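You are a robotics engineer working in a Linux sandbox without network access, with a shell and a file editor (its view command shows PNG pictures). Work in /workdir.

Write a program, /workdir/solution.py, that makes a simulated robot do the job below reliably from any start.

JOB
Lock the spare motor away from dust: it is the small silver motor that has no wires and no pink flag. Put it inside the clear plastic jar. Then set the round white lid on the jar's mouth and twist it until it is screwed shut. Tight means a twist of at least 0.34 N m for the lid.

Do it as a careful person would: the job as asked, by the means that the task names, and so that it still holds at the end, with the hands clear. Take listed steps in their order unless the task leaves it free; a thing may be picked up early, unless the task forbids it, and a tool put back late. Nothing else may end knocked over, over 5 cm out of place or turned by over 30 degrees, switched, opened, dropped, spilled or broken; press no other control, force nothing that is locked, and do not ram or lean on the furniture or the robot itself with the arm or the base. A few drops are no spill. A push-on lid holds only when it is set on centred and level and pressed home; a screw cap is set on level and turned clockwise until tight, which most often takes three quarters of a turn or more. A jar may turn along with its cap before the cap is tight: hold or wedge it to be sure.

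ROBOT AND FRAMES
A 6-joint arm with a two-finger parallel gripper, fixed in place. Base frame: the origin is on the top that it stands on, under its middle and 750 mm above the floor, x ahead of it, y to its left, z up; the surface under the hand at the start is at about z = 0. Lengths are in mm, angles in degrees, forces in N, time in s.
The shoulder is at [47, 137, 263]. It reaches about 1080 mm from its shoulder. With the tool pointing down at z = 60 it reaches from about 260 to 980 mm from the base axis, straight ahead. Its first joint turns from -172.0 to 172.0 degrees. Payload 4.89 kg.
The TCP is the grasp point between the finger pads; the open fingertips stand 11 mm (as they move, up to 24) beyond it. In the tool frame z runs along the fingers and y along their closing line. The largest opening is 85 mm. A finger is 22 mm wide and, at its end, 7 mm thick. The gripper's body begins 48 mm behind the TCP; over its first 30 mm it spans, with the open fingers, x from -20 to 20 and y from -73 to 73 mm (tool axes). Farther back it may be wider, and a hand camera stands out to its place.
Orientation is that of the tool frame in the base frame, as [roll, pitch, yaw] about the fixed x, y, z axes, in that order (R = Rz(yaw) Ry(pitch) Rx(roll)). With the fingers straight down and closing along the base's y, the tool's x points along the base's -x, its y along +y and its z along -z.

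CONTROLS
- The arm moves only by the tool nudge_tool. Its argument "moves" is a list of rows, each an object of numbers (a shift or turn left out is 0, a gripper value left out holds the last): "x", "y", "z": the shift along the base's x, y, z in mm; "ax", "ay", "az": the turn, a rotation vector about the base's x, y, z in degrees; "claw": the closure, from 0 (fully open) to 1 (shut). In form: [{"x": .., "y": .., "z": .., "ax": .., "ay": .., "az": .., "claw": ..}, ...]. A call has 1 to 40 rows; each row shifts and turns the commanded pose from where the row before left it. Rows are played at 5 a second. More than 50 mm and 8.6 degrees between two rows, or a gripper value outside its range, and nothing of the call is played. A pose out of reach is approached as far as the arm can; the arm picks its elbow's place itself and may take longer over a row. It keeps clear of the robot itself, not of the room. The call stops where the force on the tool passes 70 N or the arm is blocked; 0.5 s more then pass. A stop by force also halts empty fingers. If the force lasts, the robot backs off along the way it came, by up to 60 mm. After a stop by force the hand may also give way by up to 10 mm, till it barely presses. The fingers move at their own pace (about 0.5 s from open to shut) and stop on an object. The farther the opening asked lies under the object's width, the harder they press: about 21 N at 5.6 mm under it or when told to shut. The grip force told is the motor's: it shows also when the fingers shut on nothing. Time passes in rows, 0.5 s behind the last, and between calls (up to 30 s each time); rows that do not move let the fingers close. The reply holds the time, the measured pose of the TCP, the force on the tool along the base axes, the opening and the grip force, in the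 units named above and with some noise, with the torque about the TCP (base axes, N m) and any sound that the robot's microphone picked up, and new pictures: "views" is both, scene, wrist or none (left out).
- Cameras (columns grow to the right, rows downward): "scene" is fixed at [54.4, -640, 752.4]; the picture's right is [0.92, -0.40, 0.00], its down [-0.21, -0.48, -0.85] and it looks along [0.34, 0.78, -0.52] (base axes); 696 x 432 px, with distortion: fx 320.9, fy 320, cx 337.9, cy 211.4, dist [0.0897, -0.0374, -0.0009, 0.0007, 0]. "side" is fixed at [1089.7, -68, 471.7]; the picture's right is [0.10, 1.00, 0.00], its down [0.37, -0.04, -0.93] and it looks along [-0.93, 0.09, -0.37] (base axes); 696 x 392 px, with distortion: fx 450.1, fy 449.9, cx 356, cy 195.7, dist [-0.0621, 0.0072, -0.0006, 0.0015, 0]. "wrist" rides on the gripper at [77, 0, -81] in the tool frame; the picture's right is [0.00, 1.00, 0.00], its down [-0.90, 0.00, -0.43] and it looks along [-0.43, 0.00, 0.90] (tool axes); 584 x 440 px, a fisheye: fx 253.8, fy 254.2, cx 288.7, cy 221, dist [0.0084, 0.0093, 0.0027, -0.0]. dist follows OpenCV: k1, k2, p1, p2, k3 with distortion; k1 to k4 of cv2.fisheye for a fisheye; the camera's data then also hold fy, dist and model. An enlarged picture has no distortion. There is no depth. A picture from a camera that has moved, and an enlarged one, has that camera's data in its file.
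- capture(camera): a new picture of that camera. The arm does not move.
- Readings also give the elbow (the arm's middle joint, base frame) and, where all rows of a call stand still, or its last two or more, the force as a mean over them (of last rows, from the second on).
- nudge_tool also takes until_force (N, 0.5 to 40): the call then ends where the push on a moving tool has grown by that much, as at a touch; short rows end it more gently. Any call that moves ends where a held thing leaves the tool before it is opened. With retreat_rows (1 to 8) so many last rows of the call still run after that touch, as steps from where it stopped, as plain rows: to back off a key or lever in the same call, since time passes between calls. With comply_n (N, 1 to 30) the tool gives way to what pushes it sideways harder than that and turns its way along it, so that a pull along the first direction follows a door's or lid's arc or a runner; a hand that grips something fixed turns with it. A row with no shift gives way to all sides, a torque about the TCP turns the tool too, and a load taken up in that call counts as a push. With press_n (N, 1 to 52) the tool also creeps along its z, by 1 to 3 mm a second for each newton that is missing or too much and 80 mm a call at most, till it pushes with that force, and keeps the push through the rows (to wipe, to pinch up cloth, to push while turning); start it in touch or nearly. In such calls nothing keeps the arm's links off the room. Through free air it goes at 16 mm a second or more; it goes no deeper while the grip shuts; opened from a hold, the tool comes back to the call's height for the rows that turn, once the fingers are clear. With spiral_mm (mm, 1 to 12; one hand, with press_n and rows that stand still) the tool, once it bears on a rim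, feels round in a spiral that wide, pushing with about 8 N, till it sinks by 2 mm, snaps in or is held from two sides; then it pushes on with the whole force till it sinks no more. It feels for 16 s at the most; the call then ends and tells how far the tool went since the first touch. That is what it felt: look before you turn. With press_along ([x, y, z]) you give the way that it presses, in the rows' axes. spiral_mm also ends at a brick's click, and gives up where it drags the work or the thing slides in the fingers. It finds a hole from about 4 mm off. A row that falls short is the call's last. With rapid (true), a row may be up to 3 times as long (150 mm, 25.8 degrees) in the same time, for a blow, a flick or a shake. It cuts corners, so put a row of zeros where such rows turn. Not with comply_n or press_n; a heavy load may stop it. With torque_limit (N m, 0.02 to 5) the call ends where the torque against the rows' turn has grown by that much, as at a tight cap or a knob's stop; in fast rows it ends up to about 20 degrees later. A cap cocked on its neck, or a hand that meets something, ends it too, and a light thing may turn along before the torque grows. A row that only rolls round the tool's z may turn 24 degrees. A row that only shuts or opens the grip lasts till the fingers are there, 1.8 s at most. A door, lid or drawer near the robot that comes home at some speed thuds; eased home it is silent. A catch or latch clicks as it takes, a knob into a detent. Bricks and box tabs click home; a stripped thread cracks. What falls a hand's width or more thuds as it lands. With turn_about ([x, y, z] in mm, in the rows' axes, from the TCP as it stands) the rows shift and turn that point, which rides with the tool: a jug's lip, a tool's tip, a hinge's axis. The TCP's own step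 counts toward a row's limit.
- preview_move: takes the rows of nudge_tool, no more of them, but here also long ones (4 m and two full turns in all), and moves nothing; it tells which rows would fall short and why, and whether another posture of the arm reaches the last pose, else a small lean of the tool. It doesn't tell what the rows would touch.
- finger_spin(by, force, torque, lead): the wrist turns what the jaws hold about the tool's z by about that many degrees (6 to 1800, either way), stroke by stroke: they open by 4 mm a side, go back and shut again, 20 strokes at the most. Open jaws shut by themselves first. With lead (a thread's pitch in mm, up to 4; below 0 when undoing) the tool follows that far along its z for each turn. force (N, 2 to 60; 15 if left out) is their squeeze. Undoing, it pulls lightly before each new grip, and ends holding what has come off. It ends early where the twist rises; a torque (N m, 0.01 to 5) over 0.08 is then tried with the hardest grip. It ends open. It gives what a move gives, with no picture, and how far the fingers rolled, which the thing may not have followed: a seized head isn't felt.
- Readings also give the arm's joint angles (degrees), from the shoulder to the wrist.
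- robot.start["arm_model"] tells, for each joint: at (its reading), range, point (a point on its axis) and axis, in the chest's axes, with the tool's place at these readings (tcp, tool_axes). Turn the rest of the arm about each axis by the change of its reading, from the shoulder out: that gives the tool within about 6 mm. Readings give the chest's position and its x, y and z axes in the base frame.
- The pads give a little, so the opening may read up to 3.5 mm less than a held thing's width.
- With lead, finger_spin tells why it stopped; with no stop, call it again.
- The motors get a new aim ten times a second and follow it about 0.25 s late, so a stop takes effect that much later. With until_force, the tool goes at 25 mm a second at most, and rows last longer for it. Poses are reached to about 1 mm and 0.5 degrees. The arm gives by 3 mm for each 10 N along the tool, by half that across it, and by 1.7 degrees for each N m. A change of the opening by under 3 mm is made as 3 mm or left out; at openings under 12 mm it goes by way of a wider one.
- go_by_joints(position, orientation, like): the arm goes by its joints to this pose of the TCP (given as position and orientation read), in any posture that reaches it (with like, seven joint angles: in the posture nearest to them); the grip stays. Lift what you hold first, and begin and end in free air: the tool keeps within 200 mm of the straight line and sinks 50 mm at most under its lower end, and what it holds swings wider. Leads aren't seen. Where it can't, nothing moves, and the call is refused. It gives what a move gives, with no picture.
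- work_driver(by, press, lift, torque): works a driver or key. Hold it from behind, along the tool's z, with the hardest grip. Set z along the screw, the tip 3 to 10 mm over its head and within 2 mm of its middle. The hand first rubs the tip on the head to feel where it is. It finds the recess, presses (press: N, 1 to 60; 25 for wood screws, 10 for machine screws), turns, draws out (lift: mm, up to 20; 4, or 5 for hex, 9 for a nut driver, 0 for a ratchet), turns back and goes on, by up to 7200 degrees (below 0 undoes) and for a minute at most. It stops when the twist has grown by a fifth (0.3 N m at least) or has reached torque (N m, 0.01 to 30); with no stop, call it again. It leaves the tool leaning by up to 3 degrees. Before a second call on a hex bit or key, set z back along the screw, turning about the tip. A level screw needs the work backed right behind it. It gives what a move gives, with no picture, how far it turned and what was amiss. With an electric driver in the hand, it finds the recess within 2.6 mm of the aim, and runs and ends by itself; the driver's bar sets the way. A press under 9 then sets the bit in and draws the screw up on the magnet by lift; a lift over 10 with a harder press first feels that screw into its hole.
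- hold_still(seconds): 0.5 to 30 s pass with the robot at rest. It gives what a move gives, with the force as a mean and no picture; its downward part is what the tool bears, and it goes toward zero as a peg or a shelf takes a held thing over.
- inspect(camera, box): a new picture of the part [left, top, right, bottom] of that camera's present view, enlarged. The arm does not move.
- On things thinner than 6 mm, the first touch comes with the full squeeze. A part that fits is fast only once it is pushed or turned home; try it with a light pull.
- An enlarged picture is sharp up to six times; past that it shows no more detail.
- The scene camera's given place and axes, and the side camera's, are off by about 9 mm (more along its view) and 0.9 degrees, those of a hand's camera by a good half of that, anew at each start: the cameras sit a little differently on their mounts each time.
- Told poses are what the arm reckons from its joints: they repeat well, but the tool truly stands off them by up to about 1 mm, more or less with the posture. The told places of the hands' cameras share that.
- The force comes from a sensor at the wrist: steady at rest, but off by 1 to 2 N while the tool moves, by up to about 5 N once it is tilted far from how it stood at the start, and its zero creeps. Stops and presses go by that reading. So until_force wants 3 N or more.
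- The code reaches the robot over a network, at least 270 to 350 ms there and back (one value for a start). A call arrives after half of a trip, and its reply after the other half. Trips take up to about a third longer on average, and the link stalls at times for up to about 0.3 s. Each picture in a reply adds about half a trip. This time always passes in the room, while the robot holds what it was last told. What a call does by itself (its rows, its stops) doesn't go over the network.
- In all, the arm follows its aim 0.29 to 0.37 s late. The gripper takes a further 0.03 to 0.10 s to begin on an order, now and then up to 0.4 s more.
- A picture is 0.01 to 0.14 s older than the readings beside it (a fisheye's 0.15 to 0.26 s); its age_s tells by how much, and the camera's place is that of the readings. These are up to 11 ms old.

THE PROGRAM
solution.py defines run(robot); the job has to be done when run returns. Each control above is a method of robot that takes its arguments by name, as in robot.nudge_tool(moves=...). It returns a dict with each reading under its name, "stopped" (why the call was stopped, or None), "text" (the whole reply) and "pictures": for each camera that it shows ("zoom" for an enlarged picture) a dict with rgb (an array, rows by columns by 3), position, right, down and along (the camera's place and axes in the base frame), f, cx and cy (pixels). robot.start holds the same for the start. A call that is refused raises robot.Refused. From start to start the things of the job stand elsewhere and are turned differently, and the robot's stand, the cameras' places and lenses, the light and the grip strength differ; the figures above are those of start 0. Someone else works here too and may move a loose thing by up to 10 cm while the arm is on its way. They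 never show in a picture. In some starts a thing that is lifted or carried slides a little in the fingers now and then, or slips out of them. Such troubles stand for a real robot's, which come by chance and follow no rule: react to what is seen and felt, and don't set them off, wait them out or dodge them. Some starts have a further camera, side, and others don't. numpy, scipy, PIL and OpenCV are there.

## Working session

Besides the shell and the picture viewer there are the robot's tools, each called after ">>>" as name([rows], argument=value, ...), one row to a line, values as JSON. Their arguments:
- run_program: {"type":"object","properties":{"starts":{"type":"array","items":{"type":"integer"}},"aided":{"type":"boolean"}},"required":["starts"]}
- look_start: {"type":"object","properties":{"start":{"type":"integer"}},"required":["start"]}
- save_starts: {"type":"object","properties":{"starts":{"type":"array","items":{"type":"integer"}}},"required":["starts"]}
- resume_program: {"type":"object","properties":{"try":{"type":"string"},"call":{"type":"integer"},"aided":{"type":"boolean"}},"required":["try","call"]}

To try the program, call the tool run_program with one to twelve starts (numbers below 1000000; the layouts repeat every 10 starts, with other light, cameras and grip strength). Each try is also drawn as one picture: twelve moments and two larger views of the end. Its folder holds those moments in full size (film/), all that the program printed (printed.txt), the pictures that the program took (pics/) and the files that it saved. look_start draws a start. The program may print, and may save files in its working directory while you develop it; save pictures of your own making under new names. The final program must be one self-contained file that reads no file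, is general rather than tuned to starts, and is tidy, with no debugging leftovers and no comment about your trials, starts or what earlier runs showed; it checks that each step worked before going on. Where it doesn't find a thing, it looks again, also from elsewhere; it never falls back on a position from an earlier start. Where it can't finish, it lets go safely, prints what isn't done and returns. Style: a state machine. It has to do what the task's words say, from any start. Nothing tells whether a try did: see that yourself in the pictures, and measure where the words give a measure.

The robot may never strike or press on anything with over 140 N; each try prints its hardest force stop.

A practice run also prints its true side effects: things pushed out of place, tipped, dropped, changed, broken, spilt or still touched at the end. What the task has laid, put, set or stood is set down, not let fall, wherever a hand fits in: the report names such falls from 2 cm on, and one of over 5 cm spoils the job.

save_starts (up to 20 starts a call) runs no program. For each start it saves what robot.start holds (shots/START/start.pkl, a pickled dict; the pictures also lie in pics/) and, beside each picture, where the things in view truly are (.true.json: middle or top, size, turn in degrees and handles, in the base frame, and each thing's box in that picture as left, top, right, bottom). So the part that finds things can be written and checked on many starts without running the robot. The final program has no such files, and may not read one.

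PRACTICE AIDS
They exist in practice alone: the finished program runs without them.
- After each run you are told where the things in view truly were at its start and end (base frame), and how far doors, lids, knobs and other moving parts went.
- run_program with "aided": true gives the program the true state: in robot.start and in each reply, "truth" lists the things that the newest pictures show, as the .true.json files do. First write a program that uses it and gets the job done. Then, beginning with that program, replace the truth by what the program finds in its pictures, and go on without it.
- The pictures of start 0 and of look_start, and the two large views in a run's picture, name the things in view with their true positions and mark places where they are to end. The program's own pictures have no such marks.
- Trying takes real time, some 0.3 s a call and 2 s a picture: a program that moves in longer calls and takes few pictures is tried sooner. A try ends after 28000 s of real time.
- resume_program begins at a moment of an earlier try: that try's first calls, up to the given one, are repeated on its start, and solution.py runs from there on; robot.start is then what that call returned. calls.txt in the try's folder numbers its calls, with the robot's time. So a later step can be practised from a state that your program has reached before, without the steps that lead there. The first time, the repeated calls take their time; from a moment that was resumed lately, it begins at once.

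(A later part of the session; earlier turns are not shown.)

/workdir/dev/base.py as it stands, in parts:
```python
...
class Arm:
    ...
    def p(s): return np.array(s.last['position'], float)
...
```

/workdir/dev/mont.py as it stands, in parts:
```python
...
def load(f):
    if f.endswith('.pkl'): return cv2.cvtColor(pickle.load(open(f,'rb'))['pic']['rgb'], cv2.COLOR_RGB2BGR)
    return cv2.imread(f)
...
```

View /workdir/v/a.png

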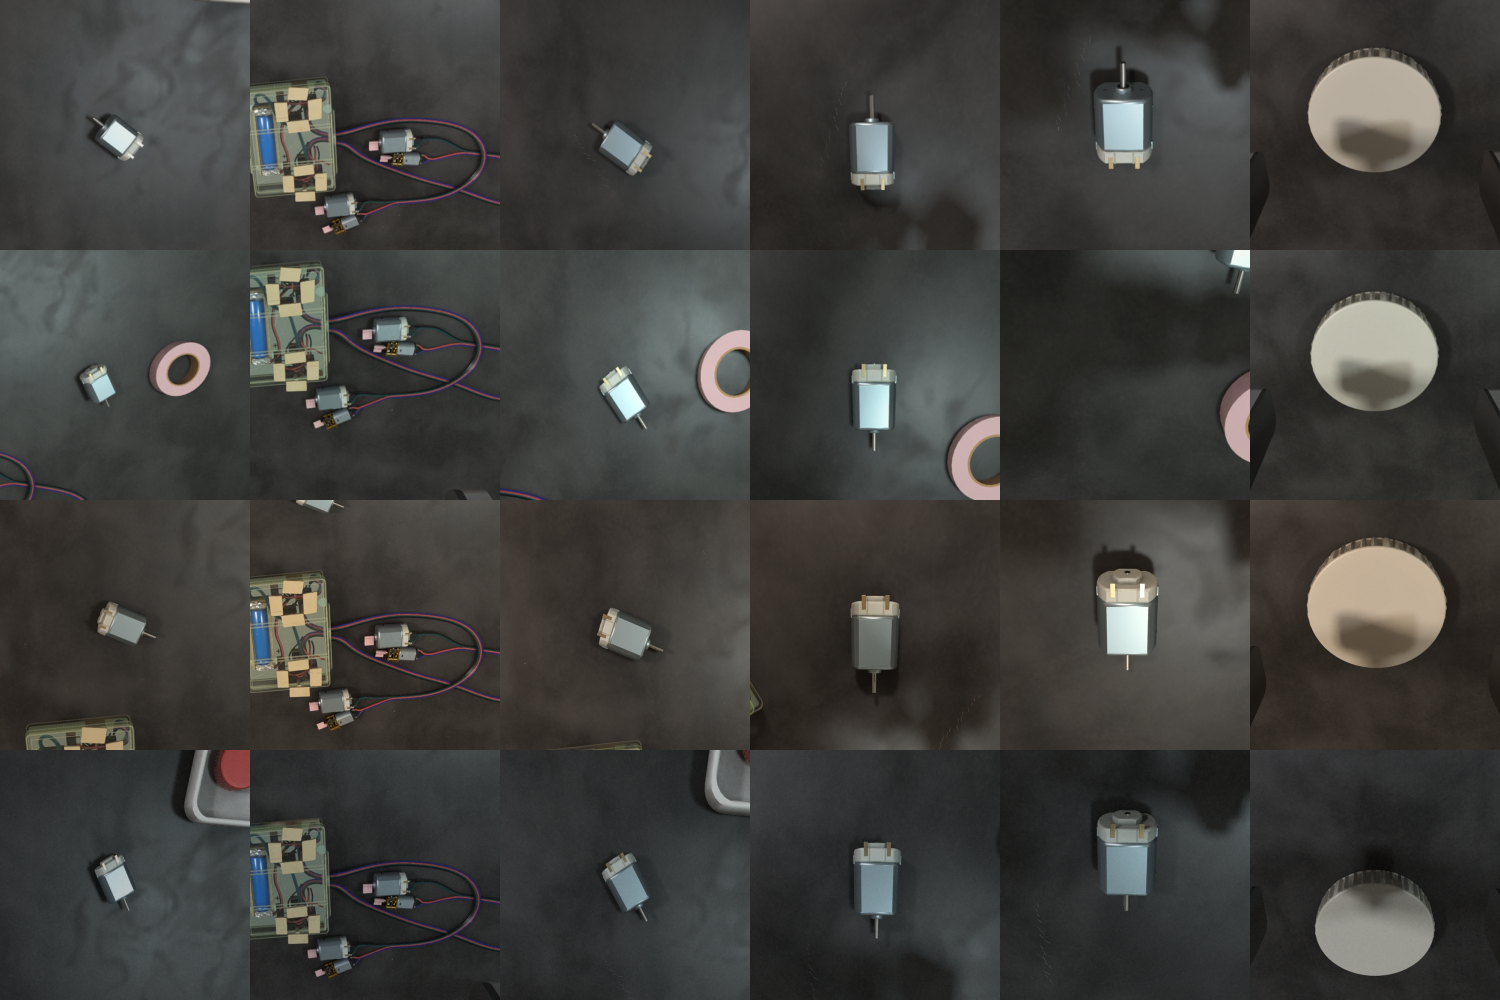

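View /workdir/v/b.png

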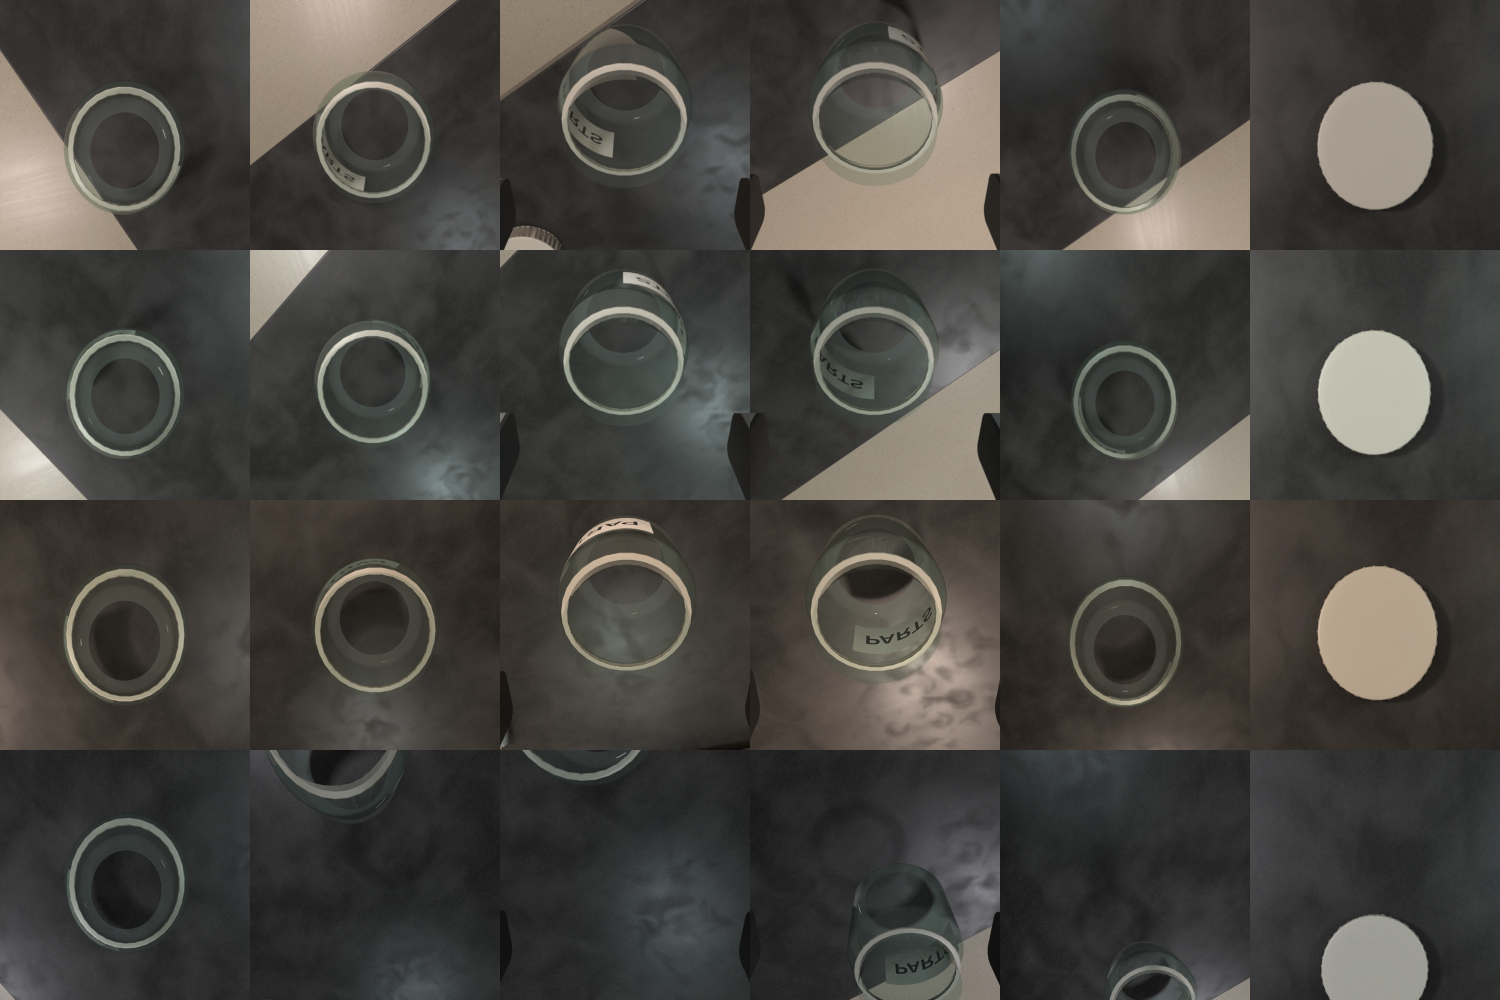

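View /workdir/v/c.png

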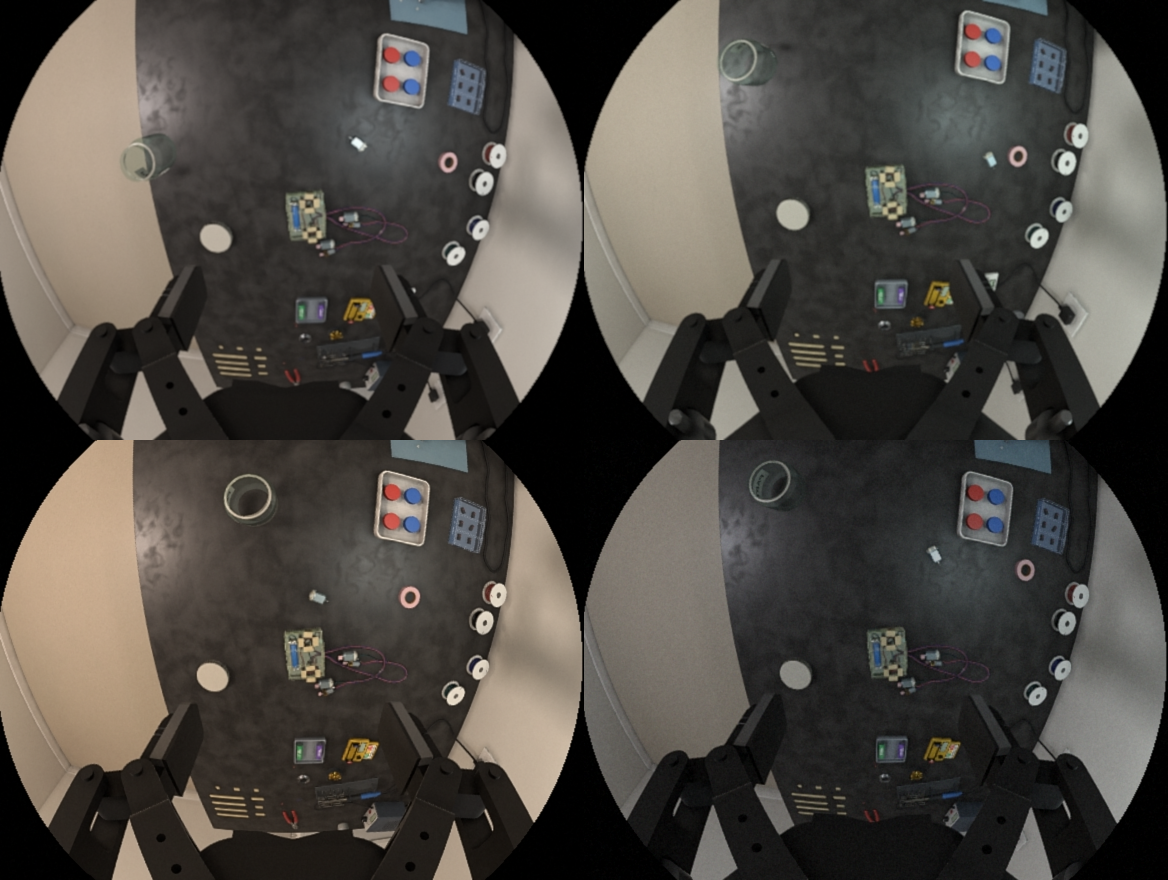

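```bash
cd /workdir; cat > dev/vision.py <<'EOF'
import cv2
import numpy as np
from scipy.optimize import least_squares
from scipy.spatial.transform import Rotation

LID_RADIUS, LID_HEIGHT = 33.7, 15.0
RING_RADIUS, RING_Z = 32.5, 82.0


def unit(degrees):
    a = np.radians(degrees)
    return np.stack([np.cos(a), np.sin(a), np.zeros_like(a)], -1)


class View:
    """A picture with its camera; `error` is the camera's shift and turn on its mount."""

    def __init__(self, picture, error=np.zeros(6)):
        self.picture = picture
        self.log = np.log(picture["rgb"].astype(np.float32) + 8.0)
        self.grey = self.log.mean(axis=2)
        self.mount(error)

    def mount(self, error):
        told = np.array([self.picture[k] for k in ("right", "down", "along")], float)
        self.eye = self.picture["position"] + error[:3] @ told
        self.axes = Rotation.from_rotvec(error[3:], degrees=True).as_matrix() @ told
        return self

    def project(self, points):
        pic = self.picture
        x, y, z = np.moveaxis((points - self.eye) @ self.axes.T, -1, 0)
        if pic.get("model") == "fisheye":
            r = np.hypot(x, y) + 1e-9
            t = np.arctan2(r, z)
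            gain = t * np.polyval([*pic["dist"][3::-1], 1], t * t) / r
        else:
            gain = 1 / np.maximum(z, 1e-3)
        return np.stack([pic["f"] * gain * x + pic["cx"], pic.get("fy", pic["f"]) * gain * y + pic["cy"]], -1)

    def sample(self, image, points):
        """The image's values where a grid of points is seen; NaN outside the picture."""
        pixels = np.clip(self.project(points), -1e4, 1e4).astype(np.float32)
        return cv2.remap(image, pixels, None, cv2.INTER_LINEAR, borderValue=(np.nan,) * 3)

    def top_view(self, image, centre, half, step):
        """The level plane through `centre` as seen from above, and the place of each pixel."""
        ticks = np.arange(-half, half + step / 2, step)
        x, y = np.meshgrid(ticks, ticks, indexing="ij")
        points = np.stack([x, y, 0 * x], -1) + centre
        pixel = np.linalg.norm(centre - self.eye) / self.picture["f"]
        if step > 1.5 * pixel:
            image = cv2.GaussianBlur(image, None, 0.4 * step / pixel)
        return self.sample(image, points), points


def peaks(score, apart, count):
    score = np.nan_to_num(score, nan=-1.0).astype(np.float32)
    top = np.argwhere(score >= cv2.dilate(score, np.ones((2 * apart + 1,) * 2, np.uint8)))
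    return [tuple(i) for i in top[np.argsort(-score[tuple(top.T)])][:count]]


def circle_candidates(view, kind, centre, reach, count=3):
    """Likely centres of the lid's top or of the jar's ring within `reach` of `centre`, with scores."""
    step = 1.0 if reach < 150 else 1.5
    pad = int(44 / step)
    top, points = view.top_view(view.grey, centre, reach + pad * step, step)
    size = len(top) - 2 * pad

    def shifted(radius, way):
        i, j = np.rint(radius * way[:2] / step).astype(int) + pad
        return top[i:i + size, j:j + size]

    ways = unit(np.arange(0, 360, 7.5))
    score = np.zeros((size, size), np.float32)
    for way in ways:
        if kind == "ring":
            ridge = shifted(RING_RADIUS, way)
            vote = (ridge - np.maximum(shifted(RING_RADIUS - 4.5, way), shifted(RING_RADIUS + 4.5, way))) / 0.2
        else:
            face = np.minimum(shifted(LID_RADIUS - 3, way), shifted(LID_RADIUS - 12, way) + 0.2)
            vote = (face - shifted(LID_RADIUS + 3.5, way)) / 0.5
        score += np.nan_to_num(np.clip(vote, -0.25, 1)) / len(ways)
    score = cv2.GaussianBlur(score, None, 1.0)
    return [(float(score[i, j]), points[i + pad, j + pad]) for i, j in peaks(score, int(20 / step), count)]


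def trace_circle(view, kind, centre, band, frame=np.eye(3)):
    """Points on the lid's edge or the ring's crest, searched within `band` of where they should be."""
    step = 0.1
    radius = RING_RADIUS if kind == "ring" else LID_RADIUS
    radii = radius + np.arange(-band - 4, band + 4, step)
    ways = unit(np.arange(0, 360, 1.0)) @ frame.T
    polar = view.sample(view.grey, centre + ways[:, None] * radii[None, :, None])
    polar = np.exp(polar.reshape(-1, 3, len(radii)).mean(axis=1))
    ways = ways[1::3]
    if kind == "ring":
        polar = cv2.GaussianBlur(polar, (0, 1), 0.8 / step)
        k = int(3.2 / step)
        left, right = np.roll(polar, k, axis=1), np.roll(polar, -k, axis=1)
        response = (polar - (left + right) / 2) / polar
        contrast = (polar - np.maximum(left, right)) / polar
    else:
        polar = cv2.GaussianBlur(polar, (0, 1), 0.3 / step)
        k = int(0.6 / step)
        left, right = np.roll(polar, k, axis=1), np.roll(polar, -k, axis=1)
        response = left - right
        contrast = response / left
    inside = np.abs(radii - radius) <= band
    best = np.argmax(np.nan_to_num(response[:, inside], nan=-1e3), axis=1)
    rows = np.arange(len(ways))
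    found = (contrast[:, inside][rows, best] > 0.08) & (best > 0) & (best < inside.sum() - 1)
    return (centre + ways * radii[inside][best, None])[found]


def fit_circle(view, kind, guess):
    """The level circle near `guess`: its centre, the share of it that is seen, and the points on it."""
    radius = RING_RADIUS if kind == "ring" else LID_RADIUS
    centre = np.array(guess, float)
    for band in (4.0, 2.0):
        points = trace_circle(view, kind, centre, band)
        if len(points) < 12:
            return centre, 0.0, points

        def misfit(p):
            return np.append(np.linalg.norm(points[:, :2] - p[:2], axis=1) - radius - p[2], 0.3 * p[2])

        fit = least_squares(misfit, [*centre[:2], 0.0], loss="cauchy", f_scale=0.3)
        centre[:2] = fit.x[:2]
    good = np.abs(fit.fun[:-1]) < 0.6
    fit_circle.dr = fit.x[2]
    return centre, good.sum() / 120, points[good]
EOF
cat > dev/t1.py <<'EOF'
import sys,glob,pickle; sys.path.insert(0,'dev')
from vision import *
np.set_printoptions(precision=1,suppress=True)
for s in (1,2,3,4):
    d=pickle.load(open(glob.glob(f'runs/015_start{s}/*survey.pkl')[0],'rb')); v=View(d['pic'])
    print(s,'jar',d['truth']['parts jar']['centre'],[(round(a,2),b[:2]) for a,b in circle_candidates(v,'ring',np.array([500,-20,RING_Z]),420)])
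    print(s,'lid',[(round(a,2),b[:2]) for a,b in circle_candidates(v,'lid',np.array([500,-20,15.]),420)])
    J=np.array(d['truth']['parts jar']['centre']); J[2]=RING_Z
    for f in sorted(glob.glob(f'runs/015_start{s}/d*_jar?.pkl')+glob.glob(f'runs/015_start{s}/d*_lid?.pkl')):
        d=pickle.load(open(f,'rb')); v=View(d['pic']); kind='ring' if 'jar' in f else 'lid'
        G=J if kind=='ring' else np.array([625,-210,15.])
        sc,c=circle_candidates(v,kind,G,60)[0]; c2,sh,pts=fit_circle(v,kind,c)
        print('  ',f[-8:-4],round(sc,2),c[:2],c2[:2],round(sh,2),round(fit_circle.dr,2))
EOF
python3 dev/t1.py
```

```text
1 jar [462.0, -311.0, 49.0] [(0.24, array([ 464. , -306.5])), (0.13, array([582.5,  82. ])), (0.09, array([615.5, 136. ]))]
1 lid [(0.99, array([ 647. , -204.5])), (0.67, array([704., 364.])), (0.59, array([515., 388.]))]
   jar0 0.74 [ 464. -312.] [ 464.  -312.1] 0.99 -0.73
   jar1 0.7 [ 464. -311.] [ 463.8 -310.9] 0.97 -1.0
   jar2 0.72 [ 462. -312.] [ 462.4 -311.8] 1.0 -1.21
   jar3 0.49 [ 463. -312.] [ 462.9 -311.7] 0.92 -0.98
   jar4 0.58 [ 461. -313.] [ 461.3 -312.2] 0.83 -0.87
   lid0 0.99 [ 652. -210.] [ 651.9 -210. ] 1.0 -0.74
   lid1 0.98 [ 649. -210.] [ 649.3 -210.5] 0.99 -1.4
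2 jar [300.0, -260.0, 49.0] [(0.49, array([ 299. , -258.5])), (0.16, array([537.5,  71.5])), (0.12, array([515., -35.]))]
2 lid [(0.99, array([ 590., -209.])), (0.55, array([812. , 107.5])), (0.51, array([768.5, 224.5]))]
   jar0 0.67 [ 299. -262.] [ 299.4 -261.6] 1.0 -1.58
   jar1 0.39 [ 300. -261.] [ 300.6 -260.3] 0.0 -1.58
   jar2 0.32 [ 299. -260.] [ 298.5 -263. ] 0.0 -1.58
   jar3 0.29 [ 300. -260.] [ 300.4 -256.7] 0.0 -1.58
   jar4 0.39 [ 296. -261.] [ 297.4 -260.5] 0.0 -1.58
   lid0 0.94 [ 601. -211.] [ 600.6 -211.1] 1.0 -1.56
   lid1 0.76 [ 594. -211.] [ 588.7 -211. ] 0.25 -5.14
3 jar [321.0, -109.0, 49.0] [(0.71, array([ 314. , -111.5])), (0.22, array([579.5,  80.5])), (0.13, array([611. , 134.5]))]
3 lid [(0.99, array([ 642.5, -210.5])), (0.51, array([857. , 155.5])), (0.5, array([705.5, 356.5]))]
   jar0 0.89 [ 317. -108.] [ 317.3 -107.8] 1.0 0.33
   jar1 0.89 [ 319. -114.] [ 319.2 -113.5] 1.0 0.3
   jar2 0.93 [ 319. -113.] [ 319.2 -112.9] 1.0 0.07
   jar3 0.86 [ 323. -107.] [ 323.4 -106.9] 1.0 0.17
   jar4 0.88 [ 323. -106.] [ 323.3 -105.7] 1.0 0.34
   lid0 1.0 [ 645. -210.] [ 645.5 -210.2] 1.0 0.15
   lid1 1.0 [ 646. -210.] [ 646.2 -209.6] 0.99 0.1
4 jar [287.0, -205.0, 49.0] [(0.71, array([ 279.5, -203. ])), (0.18, array([578.,  79.])), (0.12, array([780.5,  -0.5]))]
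4 lid [(0.99, array([ 636.5, -210.5])), (0.51, array([855.5, 149.5])), (0.5, array([707., 352.]))]
   jar0 0.91 [ 283. -201.] [ 283.  -200.9] 1.0 -0.44
   jar1 0.03 [ 243. -221.] [ 244.2 -221.3] 0.0 -0.44
   jar2 0.04 [ 307. -246.] [ 306.  -243.9] 0.0 -0.44
   jar3 0.1 [ 327. -264.] [ 327.8 -262. ] 0.07 0.51
   jar4 0.05 [ 229. -222.] [ 229. -222.] 0.0 0.51
   lid0 0.64 [ 643. -210.] [ 643. -210.] 0.65 -0.5
   lid1 0.94 [ 640. -210.] [ 639.8 -210.8] 0.98 -1.15
```

```bash
cd /workdir && ls && ls dev runs && cat dev/base.py && cat dev/vision.py
```

```text
dev
pics
runs
shots
solution.py
start0
v
dev:
base.py
mont.py
t1.py
vision.py

runs:
002_start0
003_start0
004_start0
005_start0
006_start0
007_start0
008_start0
009_start0
010_start0
011_start0
012_start0
013_start0
014_start0
015_start1
015_start2
015_start3
015_start4
import numpy as np, cv2, pickle, time
from scipy.spatial.transform import Rotation as Rot

def rot_of(r): return Rot.from_euler('xyz', r['orientation'], degrees=True)
def down(yaw=0.0): return Rot.from_euler('xyz', [180, 0, 180 + yaw], degrees=True)

class Arm:
    def __init__(s, robot):
        s.robot = robot; s.last = robot.start; s.n = 0; s.truth = {}
        s.note(robot.start)
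    def note(s, r):
        if 'position' in r: s.last = r
        tr = r.get('truth')
        if tr:
            for t in (tr['things'] if isinstance(tr, dict) and 'things' in tr else tr):
                if isinstance(t, dict): s.truth[t['name']] = t
        return r
    @property
    def p(s): return np.array(s.last['position'], float)
    @property
    def R(s): return rot_of(s.last)
    def show(s, tag=''):
        r = s.last
        print(tag, 't', r['time'], 'p', r['position'], 'o', r['orientation'], 'F', r['contact_force'], 'T', r['wrist_torque'], 'open', r['opening'], 'gf', r['grip_force'], 'j6', r['joint angles'][-1], 'stop', r['stopped'])
    def nudge(s, rows, **k): return s.note(s.robot.nudge_tool(moves=rows, **k))
    def rows(s, d, w, step=40, turn=8, claw=None):
        n = int(max(1, np.ceil(np.linalg.norm(d) / step), np.ceil(np.linalg.norm(w) / turn)))
        row = dict(zip(('x', 'y', 'z', 'ax', 'ay', 'az'), map(float, np.r_[d, w] / n)))
        if claw is not None: row['claw'] = claw
        return [dict(row) for _ in range(n)]
    def go(s, p, R=None, step=40, claw=None, **k):
        w = np.zeros(3) if R is None else (R * s.R.inv()).as_rotvec(degrees=True)
        return s.nudge(s.rows(np.array(p, float) - s.p, w, step, claw=claw), **k)
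    def claw(s, c): return s.nudge([{'claw': c}])
    def snap(s, tag, cam='wrist', box=None):
        r = s.note(s.robot.capture(camera=cam) if box is None else s.robot.inspect(camera=cam, box=[int(b) for b in box]))
        pic = list(r['pictures'].values())[0]
        s.n += 1
        pickle.dump(dict(pic=pic, last={k: v for k, v in s.last.items() if k != 'pictures'}, truth=s.truth, box=box), open(f'd{s.n:03d}_{tag}.pkl', 'wb'))
        return pic

def project(pic, P):
    d = np.atleast_2d(P) - pic['position']
    x, y, z = d @ pic['right'], d @ pic['down'], d @ pic['along']
    fy = pic.get('fy', pic['f'])
    if pic.get('model') == 'fisheye':
        r = np.hypot(x, y) + 1e-9; th = np.arctan2(r, z); k = pic['dist']
        t = th * (1 + k[0]*th**2 + k[1]*th**4 + k[2]*th**6 + k[3]*th**8)
        u, v = t * x / r, t * y / r
    else:
        u, v = x / z, y / z
        if pic.get('model') == 'radial':
            k1, k2, p1, p2, k3 = pic['dist']; r2 = u*u + v*v; g = 1 + k1*r2 + k2*r2**2 + k3*r2**3
            u, v = u*g + 2*p1*u*v + p2*(r2 + 2*u*u), v*g + p1*(r2 + 2*v*v) + 2*p2*u*v
    return np.stack([pic['f'] * u + pic['cx'], fy * v + pic['cy']], -1)

def cl(w): return float(np.clip(1 - w / 85., 0, 1))
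def tr(a, cam='side'):
    a.note(a.robot.capture(camera=cam))
    J, L = a.truth['parts jar'], a.truth.get('lid')
    return f"jar {J['centre']} {J['yaw']} {J['tilt']}" + (f" lid {L['centre']} {L['yaw']} rel {(L['yaw'] - J['yaw']) % 360}" if L else '')
def zoom(a, tag, P, half, cam='wrist'):
    pic = a.snap(tag + '_full', cam)
    u, v = project(pic, P)[0]
    return a.snap(tag + '_zoom', cam, [u - half, v - half * .75, u + half, v + half * .75])
def brief(a, tag, extra=''):
    r = a.last
    print(tag, r['position'], r['orientation'], 'F', r['contact_force'], 'Tz', r['wrist_torque'][2], 'w', r['opening'], 'gf', r['grip_force'], (r['stopped'] or '')[:50], extra)
import cv2
import numpy as np
from scipy.optimize import least_squares
from scipy.spatial.transform import Rotation

LID_RADIUS, LID_HEIGHT = 33.7, 15.0
RING_RADIUS, RING_Z = 32.5, 82.0


def unit(degrees):
    a = np.radians(degrees)
    return np.stack([np.cos(a), np.sin(a), np.zeros_like(a)], -1)


class View:
    """A picture with its camera; `error` is the camera's shift and turn on its mount."""

    def __init__(self, picture, error=np.zeros(6)):
        self.picture = picture
        self.log = np.log(picture["rgb"].astype(np.float32) + 8.0)
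        self.grey = self.log.mean(axis=2)
        self.mount(error)

    def mount(self, error):
        told = np.array([self.picture[k] for k in ("right", "down", "along")], float)
        self.eye = self.picture["position"] + error[:3] @ told
        self.axes = Rotation.from_rotvec(error[3:], degrees=True).as_matrix() @ told
        return self

    def project(self, points):
        pic = self.picture
        x, y, z = np.moveaxis((points - self.eye) @ self.axes.T, -1, 0)
        if pic.get("model") == "fisheye":
            r = np.hypot(x, y) + 1e-9
            t = np.arctan2(r, z)
            gain = t * np.polyval([*pic["dist"][3::-1], 1], t * t) / r
        else:
            gain = 1 / np.maximum(z, 1e-3)
        return np.stack([pic["f"] * gain * x + pic["cx"], pic.get("fy", pic["f"]) * gain * y + pic["cy"]], -1)

    def sample(self, image, points):
        """The image's values where a grid of points is seen; NaN outside the picture."""
        pixels = np.clip(self.project(points), -1e4, 1e4).astype(np.float32)
        return cv2.remap(image, pixels, None, cv2.INTER_LINEAR, borderValue=(np.nan,) * 3)

    def top_view(self, image, centre, half, step):
        """The level plane through `centre` as seen from above, and the place of each pixel."""
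        ticks = np.arange(-half, half + step / 2, step)
        x, y = np.meshgrid(ticks, ticks, indexing="ij")
        points = np.stack([x, y, 0 * x], -1) + centre
        pixel = np.linalg.norm(centre - self.eye) / self.picture["f"]
        if step > 1.5 * pixel:
            image = cv2.GaussianBlur(image, None, 0.4 * step / pixel)
        return self.sample(image, points), points


def peaks(score, apart, count):
    score = np.nan_to_num(score, nan=-1.0).astype(np.float32)
    top = np.argwhere(score >= cv2.dilate(score, np.ones((2 * apart + 1,) * 2, np.uint8)))
    return [tuple(i) for i in top[np.argsort(-score[tuple(top.T)])][:count]]


def circle_candidates(view, kind, centre, reach, count=3):
    """Likely centres of the lid's top or of the jar's ring within `reach` of `centre`, with scores."""
    step = 1.0 if reach < 150 else 1.5
    pad = int(44 / step)
    top, points = view.top_view(view.grey, centre, reach + pad * step, step)
    size = len(top) - 2 * pad

    def shifted(radius, way):
        i, j = np.rint(radius * way[:2] / step).astype(int) + pad
        return top[i:i + size, j:j + size]

    ways = unit(np.arange(0, 360, 7.5))
    score = np.zeros((size, size), np.float32)
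    for way in ways:
        if kind == "ring":
            ridge = shifted(RING_RADIUS, way)
            vote = (ridge - np.maximum(shifted(RING_RADIUS - 4.5, way), shifted(RING_RADIUS + 4.5, way))) / 0.2
        else:
            face = np.minimum(shifted(LID_RADIUS - 3, way), shifted(LID_RADIUS - 12, way) + 0.2)
            vote = (face - shifted(LID_RADIUS + 3.5, way)) / 0.5
        score += np.nan_to_num(np.clip(vote, -0.25, 1)) / len(ways)
    score = cv2.GaussianBlur(score, None, 1.0)
    return [(float(score[i, j]), points[i + pad, j + pad]) for i, j in peaks(score, int(20 / step), count)]


def trace_circle(view, kind, centre, band, frame=np.eye(3)):
    """Points on the lid's edge or the ring's crest, searched within `band` of where they should be."""
    step = 0.1
    radius = RING_RADIUS if kind == "ring" else LID_RADIUS
    radii = radius + np.arange(-band - 4, band + 4, step)
    ways = unit(np.arange(0, 360, 1.0)) @ frame.T
    polar = view.sample(view.grey, centre + ways[:, None] * radii[None, :, None])
    polar = np.exp(polar.reshape(-1, 3, len(radii)).mean(axis=1))
    ways = ways[1::3]
    if kind == "ring":
        polar = cv2.GaussianBlur(polar, (0, 1), 0.8 / step)
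        k = int(3.2 / step)
        left, right = np.roll(polar, k, axis=1), np.roll(polar, -k, axis=1)
        response = (polar - (left + right) / 2) / polar
        contrast = (polar - np.maximum(left, right)) / polar
    else:
        polar = cv2.GaussianBlur(polar, (0, 1), 0.3 / step)
        k = int(0.6 / step)
        left, right = np.roll(polar, k, axis=1), np.roll(polar, -k, axis=1)
        response = left - right
        contrast = response / left
    inside = np.abs(radii - radius) <= band
    best = np.argmax(np.nan_to_num(response[:, inside], nan=-1e3), axis=1)
    rows = np.arange(len(ways))
    found = (contrast[:, inside][rows, best] > 0.08) & (best > 0) & (best < inside.sum() - 1)
    return (centre + ways * radii[inside][best, None])[found]


def fit_circle(view, kind, guess):
    """The level circle near `guess`: its centre, the share of it that is seen, and the points on it."""
    radius = RING_RADIUS if kind == "ring" else LID_RADIUS
    centre = np.array(guess, float)
    for band in (4.0, 2.0):
        points = trace_circle(view, kind, centre, band)
        if len(points) < 12:
            return centre, 0.0, points

        def misfit(p):
            return np.append(np.linalg.norm(points[:, :2] - p[:2], axis=1) - radius - p[2], 0.3 * p[2])

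        fit = least_squares(misfit, [*centre[:2], 0.0], loss="cauchy", f_scale=0.3)
        centre[:2] = fit.x[:2]
    good = np.abs(fit.fun[:-1]) < 0.6
    fit_circle.dr = fit.x[2]
    return centre, good.sum() / 120, points[good]
```

```bash
cd /workdir && cat solution.py | sed -n 1,200p; cat dev/t1.py; cat dev/mont.py; ls runs/015_start1; nproc; free -g
```

```text
import numpy as np, cv2, pickle, time
from scipy.spatial.transform import Rotation as Rot

def rot_of(r): return Rot.from_euler('xyz', r['orientation'], degrees=True)
def down(yaw=0.0): return Rot.from_euler('xyz', [180, 0, 180 + yaw], degrees=True)

class Arm:
    def __init__(s, robot):
        s.robot = robot; s.last = robot.start; s.n = 0; s.truth = {}
        s.note(robot.start)
    def note(s, r):
        if 'position' in r: s.last = r
        tr = r.get('truth')
        if tr:
            for t in (tr['things'] if isinstance(tr, dict) and 'things' in tr else tr):
                if isinstance(t, dict): s.truth[t['name']] = t
        return r
    @property
    def p(s): return np.array(s.last['position'], float)
    @property
    def R(s): return rot_of(s.last)
    def show(s, tag=''):
        r = s.last
        print(tag, 't', r['time'], 'p', r['position'], 'o', r['orientation'], 'F', r['contact_force'], 'T', r['wrist_torque'], 'open', r['opening'], 'gf', r['grip_force'], 'j6', r['joint angles'][-1], 'stop', r['stopped'])
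    def nudge(s, rows, **k): return s.note(s.robot.nudge_tool(moves=rows, **k))
    def rows(s, d, w, step=40, turn=8, claw=None):
        n = int(max(1, np.ceil(np.linalg.norm(d) / step), np.ceil(np.linalg.norm(w) / turn)))
        row = dict(zip(('x', 'y', 'z', 'ax', 'ay', 'az'), map(float, np.r_[d, w] / n)))
        if claw is not None: row['claw'] = claw
        return [dict(row) for _ in range(n)]
    def go(s, p, R=None, step=40, claw=None, **k):
        w = np.zeros(3) if R is None else (R * s.R.inv()).as_rotvec(degrees=True)
        return s.nudge(s.rows(np.array(p, float) - s.p, w, step, claw=claw), **k)
    def claw(s, c): return s.nudge([{'claw': c}])
    def snap(s, tag, cam='wrist', box=None):
        r = s.note(s.robot.capture(camera=cam) if box is None else s.robot.inspect(camera=cam, box=[int(b) for b in box]))
        pic = list(r['pictures'].values())[0]
        s.n += 1
        pickle.dump(dict(pic=pic, last={k: v for k, v in s.last.items() if k != 'pictures'}, truth=s.truth, box=box), open(f'd{s.n:03d}_{tag}.pkl', 'wb'))
        return pic

def project(pic, P):
    d = np.atleast_2d(P) - pic['position']
    x, y, z = d @ pic['right'], d @ pic['down'], d @ pic['along']
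    fy = pic.get('fy', pic['f'])
    if pic.get('model') == 'fisheye':
        r = np.hypot(x, y) + 1e-9; th = np.arctan2(r, z); k = pic['dist']
        t = th * (1 + k[0]*th**2 + k[1]*th**4 + k[2]*th**6 + k[3]*th**8)
        u, v = t * x / r, t * y / r
    else:
        u, v = x / z, y / z
        if pic.get('model') == 'radial':
            k1, k2, p1, p2, k3 = pic['dist']; r2 = u*u + v*v; g = 1 + k1*r2 + k2*r2**2 + k3*r2**3
            u, v = u*g + 2*p1*u*v + p2*(r2 + 2*u*u), v*g + p1*(r2 + 2*v*v) + 2*p2*u*v
    return np.stack([pic['f'] * u + pic['cx'], fy * v + pic['cy']], -1)

def cl(w): return float(np.clip(1 - w / 85., 0, 1))
def tr(a, cam='side'):
    a.note(a.robot.capture(camera=cam))
    J, L = a.truth['parts jar'], a.truth.get('lid')
    return f"jar {J['centre']} {J['yaw']} {J['tilt']}" + (f" lid {L['centre']} {L['yaw']} rel {(L['yaw'] - J['yaw']) % 360}" if L else '')
def zoom(a, tag, P, half, cam='wrist'):
    pic = a.snap(tag + '_full', cam)
    u, v = project(pic, P)[0]
    return a.snap(tag + '_zoom', cam, [u - half, v - half * .75, u + half, v + half * .75])
def brief(a, tag, extra=''):
    r = a.last
    print(tag, r['position'], r['orientation'], 'F', r['contact_force'], 'Tz', r['wrist_torque'][2], 'w', r['opening'], 'gf', r['grip_force'], (r['stopped'] or '')[:50], extra)

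def yaw_now(a): return a.last['joint angles'][0] - a.last['joint angles'][-1]
def goy(a, p, yaw, **k):
    j1 = np.degrees(np.arctan2(p[1], p[0]) - np.arcsin(133 / np.hypot(p[0], p[1])))
    yaw = j1 - ((j1 - yaw + 180) % 360 - 180)
    w = (down(yaw) * a.R.inv()).as_rotvec(degrees=True)
    d = yaw - yaw_now(a)
    if abs(d) > 90: w = np.array([0, 0, d])
    return a.nudge(a.rows(np.array(p, float) - a.p, w, 45), **k)
def look(a, tag, P, yaw, h, ahead, size):
    P = np.array(P, float)
    goy(a, P + [ahead * np.cos(np.radians(yaw)), ahead * np.sin(np.radians(yaw)), h], yaw)
    a.nudge([{}])
    cam = dict(robot_cam); M = a.R.as_matrix()
    cam.update(position=a.p + M @ ct, right=M @ cR[0], down=M @ cR[1], along=M @ cR[2])
    u, v = project(cam, P)[0]; half = 254 * size / np.linalg.norm(P - cam['position'])
    a.snap(tag, 'wrist', [max(0, u - half), max(0, v - half), u + half, v + half])
def run(robot):
    global robot_cam, ct, cR
    a = Arm(robot); rng = np.random.default_rng(int(a.p[0] * 10))
    robot_cam = robot.start['pictures']['wrist']; M = a.R.as_matrix()
    ct = M.T @ (robot_cam['position'] - a.p); cR = [M.T @ robot_cam[k] for k in ('right', 'down', 'along')]
    print(ct, cR)
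    goy(a, [470, -50, 380], 0); a.nudge([{}])
    pic = a.snap('survey')
    a.snap('scene', 'scene')
    m = np.array(a.truth['spare motor']['centre']); my = a.truth['spare motor']['yaw']; j = np.array(a.truth['parts jar']['centre'])
    u, v = project(pic, m)[0]; a.snap('mfar', 'wrist', [u - 40, v - 40, u + 40, v + 40])
    u, v = project(pic, np.array([590., 50, 8]))[0]; a.snap('wired', 'wrist', [u - 50, v - 50, u + 50, v + 50])
    L = np.array(a.truth['lid']['centre']) if 'lid' in a.truth else np.array([600, -210, 8.])
    az = np.degrees(np.arctan2(j[1], j[0])); j[2] = 83
    look(a, 'jar0', j, az, 110, 77, 60)
    look(a, 'jar1', j, az + 90, 70, 50, 60)
    look(a, 'jar2', j, az + 90, 70, 0, 60)
    look(a, 'jar3', j, az - 90, 70, 0, 60)
    look(a, 'jar4', j, az - 90, 70, 77, 60)
    m[2] = 8
    look(a, 'm0', m, 0, 150, 77, 60)
    yaw = (my + 90 + 90) % 180 - 90
    look(a, 'm1', m, yaw, 70, 77, 45)
    look(a, 'm2', m, yaw, 55, 0, 40)
    a.go(a.p + [0, 0, 100])
    L[2] = 15
    look(a, 'lid0', L, 0, 140, 77, 60)
    look(a, 'lid1', L, 0, 50, 0, 55)
import sys,glob,pickle; sys.path.insert(0,'dev')
from vision import *
np.set_printoptions(precision=1,suppress=True)
for s in (1,2,3,4):
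    d=pickle.load(open(glob.glob(f'runs/015_start{s}/*survey.pkl')[0],'rb')); v=View(d['pic'])
    print(s,'jar',d['truth']['parts jar']['centre'],[(round(a,2),b[:2]) for a,b in circle_candidates(v,'ring',np.array([500,-20,RING_Z]),420)])
    print(s,'lid',[(round(a,2),b[:2]) for a,b in circle_candidates(v,'lid',np.array([500,-20,15.]),420)])
    J=np.array(d['truth']['parts jar']['centre']); J[2]=RING_Z
    for f in sorted(glob.glob(f'runs/015_start{s}/d*_jar?.pkl')+glob.glob(f'runs/015_start{s}/d*_lid?.pkl')):
        d=pickle.load(open(f,'rb')); v=View(d['pic']); kind='ring' if 'jar' in f else 'lid'
        G=J if kind=='ring' else np.array([625,-210,15.])
        sc,c=circle_candidates(v,kind,G,60)[0]; c2,sh,pts=fit_circle(v,kind,c)
        print('  ',f[-8:-4],round(sc,2),c[:2],c2[:2],round(sh,2),round(fit_circle.dr,2))
import sys, cv2, numpy as np, pickle
def load(f):
    if f.endswith('.pkl'): return cv2.cvtColor(pickle.load(open(f,'rb'))['pic']['rgb'], cv2.COLOR_RGB2BGR)
    return cv2.imread(f)
def mont(ims, cols, size):
    out=[]
    for i in ims:
        s=size/max(i.shape[:2]); i=cv2.resize(i,None,fx=s,fy=s,interpolation=cv2.INTER_AREA if s<1 else cv2.INTER_CUBIC)
        out.append(i)
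    h=max(i.shape[0] for i in out); w=max(i.shape[1] for i in out)
    out=[cv2.copyMakeBorder(i,0,h-i.shape[0],0,w-i.shape[1],0) for i in out]
    while len(out)%cols: out.append(np.zeros_like(out[0]))
    return np.vstack([np.hstack(out[i:i+cols]) for i in range(0,len(out),cols)])
if __name__=='__main__':
    cv2.imwrite(sys.argv[1], mont([load(f) for f in sys.argv[4:]], int(sys.argv[2]), int(sys.argv[3])))
calls.txt
d001_survey.pkl
d002_scene.pkl
d003_mfar.pkl
d004_wired.pkl
d005_jar0.pkl
d006_jar1.pkl
d007_jar2.pkl
d008_jar3.pkl
d009_jar4.pkl
d010_m0.pkl
d011_m1.pkl
d012_m2.pkl
d013_lid0.pkl
d014_lid1.pkl
film
film.png
pics
printed.txt
solution.py
2
               total        used        free      shared  buff/cache   available
Mem:               3           0           3           0           0           3
Swap:              0           0           0
```

```bash
cd /workdir && python3 dev/mont.py v/a1.png 4 400 runs/015_start2/d001_survey.pkl runs/015_start2/d00[3-9]*.pkl runs/015_start2/d01*.pkl && cat runs/014_start0/solution.py | sed -n 65,140p; cat shots/1/*.true.json 2>/dev/null | head -50; ls shots/1 shots/1/pics
```

```text
    return a.snap(tag + '_zoom', cam, [u - half, v - half * .75, u + half, v + half * .75])
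def brief(a, tag, extra=''):
    r = a.last
    print(tag, r['position'], r['orientation'], 'F', r['contact_force'], 'Tz', r['wrist_torque'][2], 'w', r['opening'], 'gf', r['grip_force'], (r['stopped'] or '')[:50], extra)

def tip(w): return 11 + np.sqrt(57.5**2 - (37 - (85.4 - w) / 2)**2) - 44
def run(robot):
    a = Arm(robot)
    j = np.array([299.5, -162., 101.5])
    a.go(j + [0, 0, 60], down(0), claw=cl(48))
    def RR(h): return Rot.from_euler('z', h, degrees=True) * Rot.from_euler('y', 76, degrees=True) * down(0)
    c = np.array([-11, 0, tip(48)])
    def head():
        z = a.R.apply([0, 0, -1]); return round(np.degrees(np.arctan2(z[1], z[0])), 1)
    def turn(n, d, **k): a.nudge([{'az': d}] * n, turn_about=list(map(float, a.R.apply(c))), **k)
    R = RR(0)
    a.go(j + [0, 0, 40] - R.apply(c), R); a.go(j + [0, 0, 8] - R.apply(c), R)
    for d in (-1, -3):
        for lim in (0.08, 0.12, 0.16, 0.22, 0.3):
            R = RR(-15); a.go(j + [0, 0, 8] - R.apply(c), R); a.nudge([{}] * 2); t0 = a.last['wrist_torque'][2]
            turn(int(18 / -d), d, torque_limit=lim); print('free', d, lim, head(), t0, a.last['wrist_torque'][2], bool(a.last['stopped']))
    def press(h, f=50):
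        R = RR(h); a.go(a.p + [0, 0, 12]); a.go(j + [0, 0, 6] - R.apply(c), R)
        a.go(j + [0, 0, -8] - R.apply(c), R, until_force=4)
        a.nudge([{'z': -2}] * 4)
        for k in range(2):
            F = a.last['contact_force']
            a.nudge([{'z': float(np.clip((F[2] - f) * .22, -4, 4)) / 2}] * 2)
        brief(a, 'press')
    press(0); turn(8, -3, torque_limit=0.25); brief(a, f'run {head()}', tr(a, 'scene'))
    for lim in (0.3, 0.36, 0.42, 0.48, 0.54, 0.6):
        press(-15); turn(10, -2, torque_limit=lim); brief(a, f'lim {lim} {head()}', tr(a, 'scene'))
        if 'ound' in a.last['text'] or 'crack' in a.last['text']: print(a.last['text'])
    a.go(a.p + [0, 0, 45])
shots/1:
pics
start.pkl

shots/1/pics:
000_scene.json
000_scene.png
000_scene.true.json
000_side.json
000_side.png
000_side.true.json
000_wrist.json
000_wrist.png
000_wrist.true.json
```

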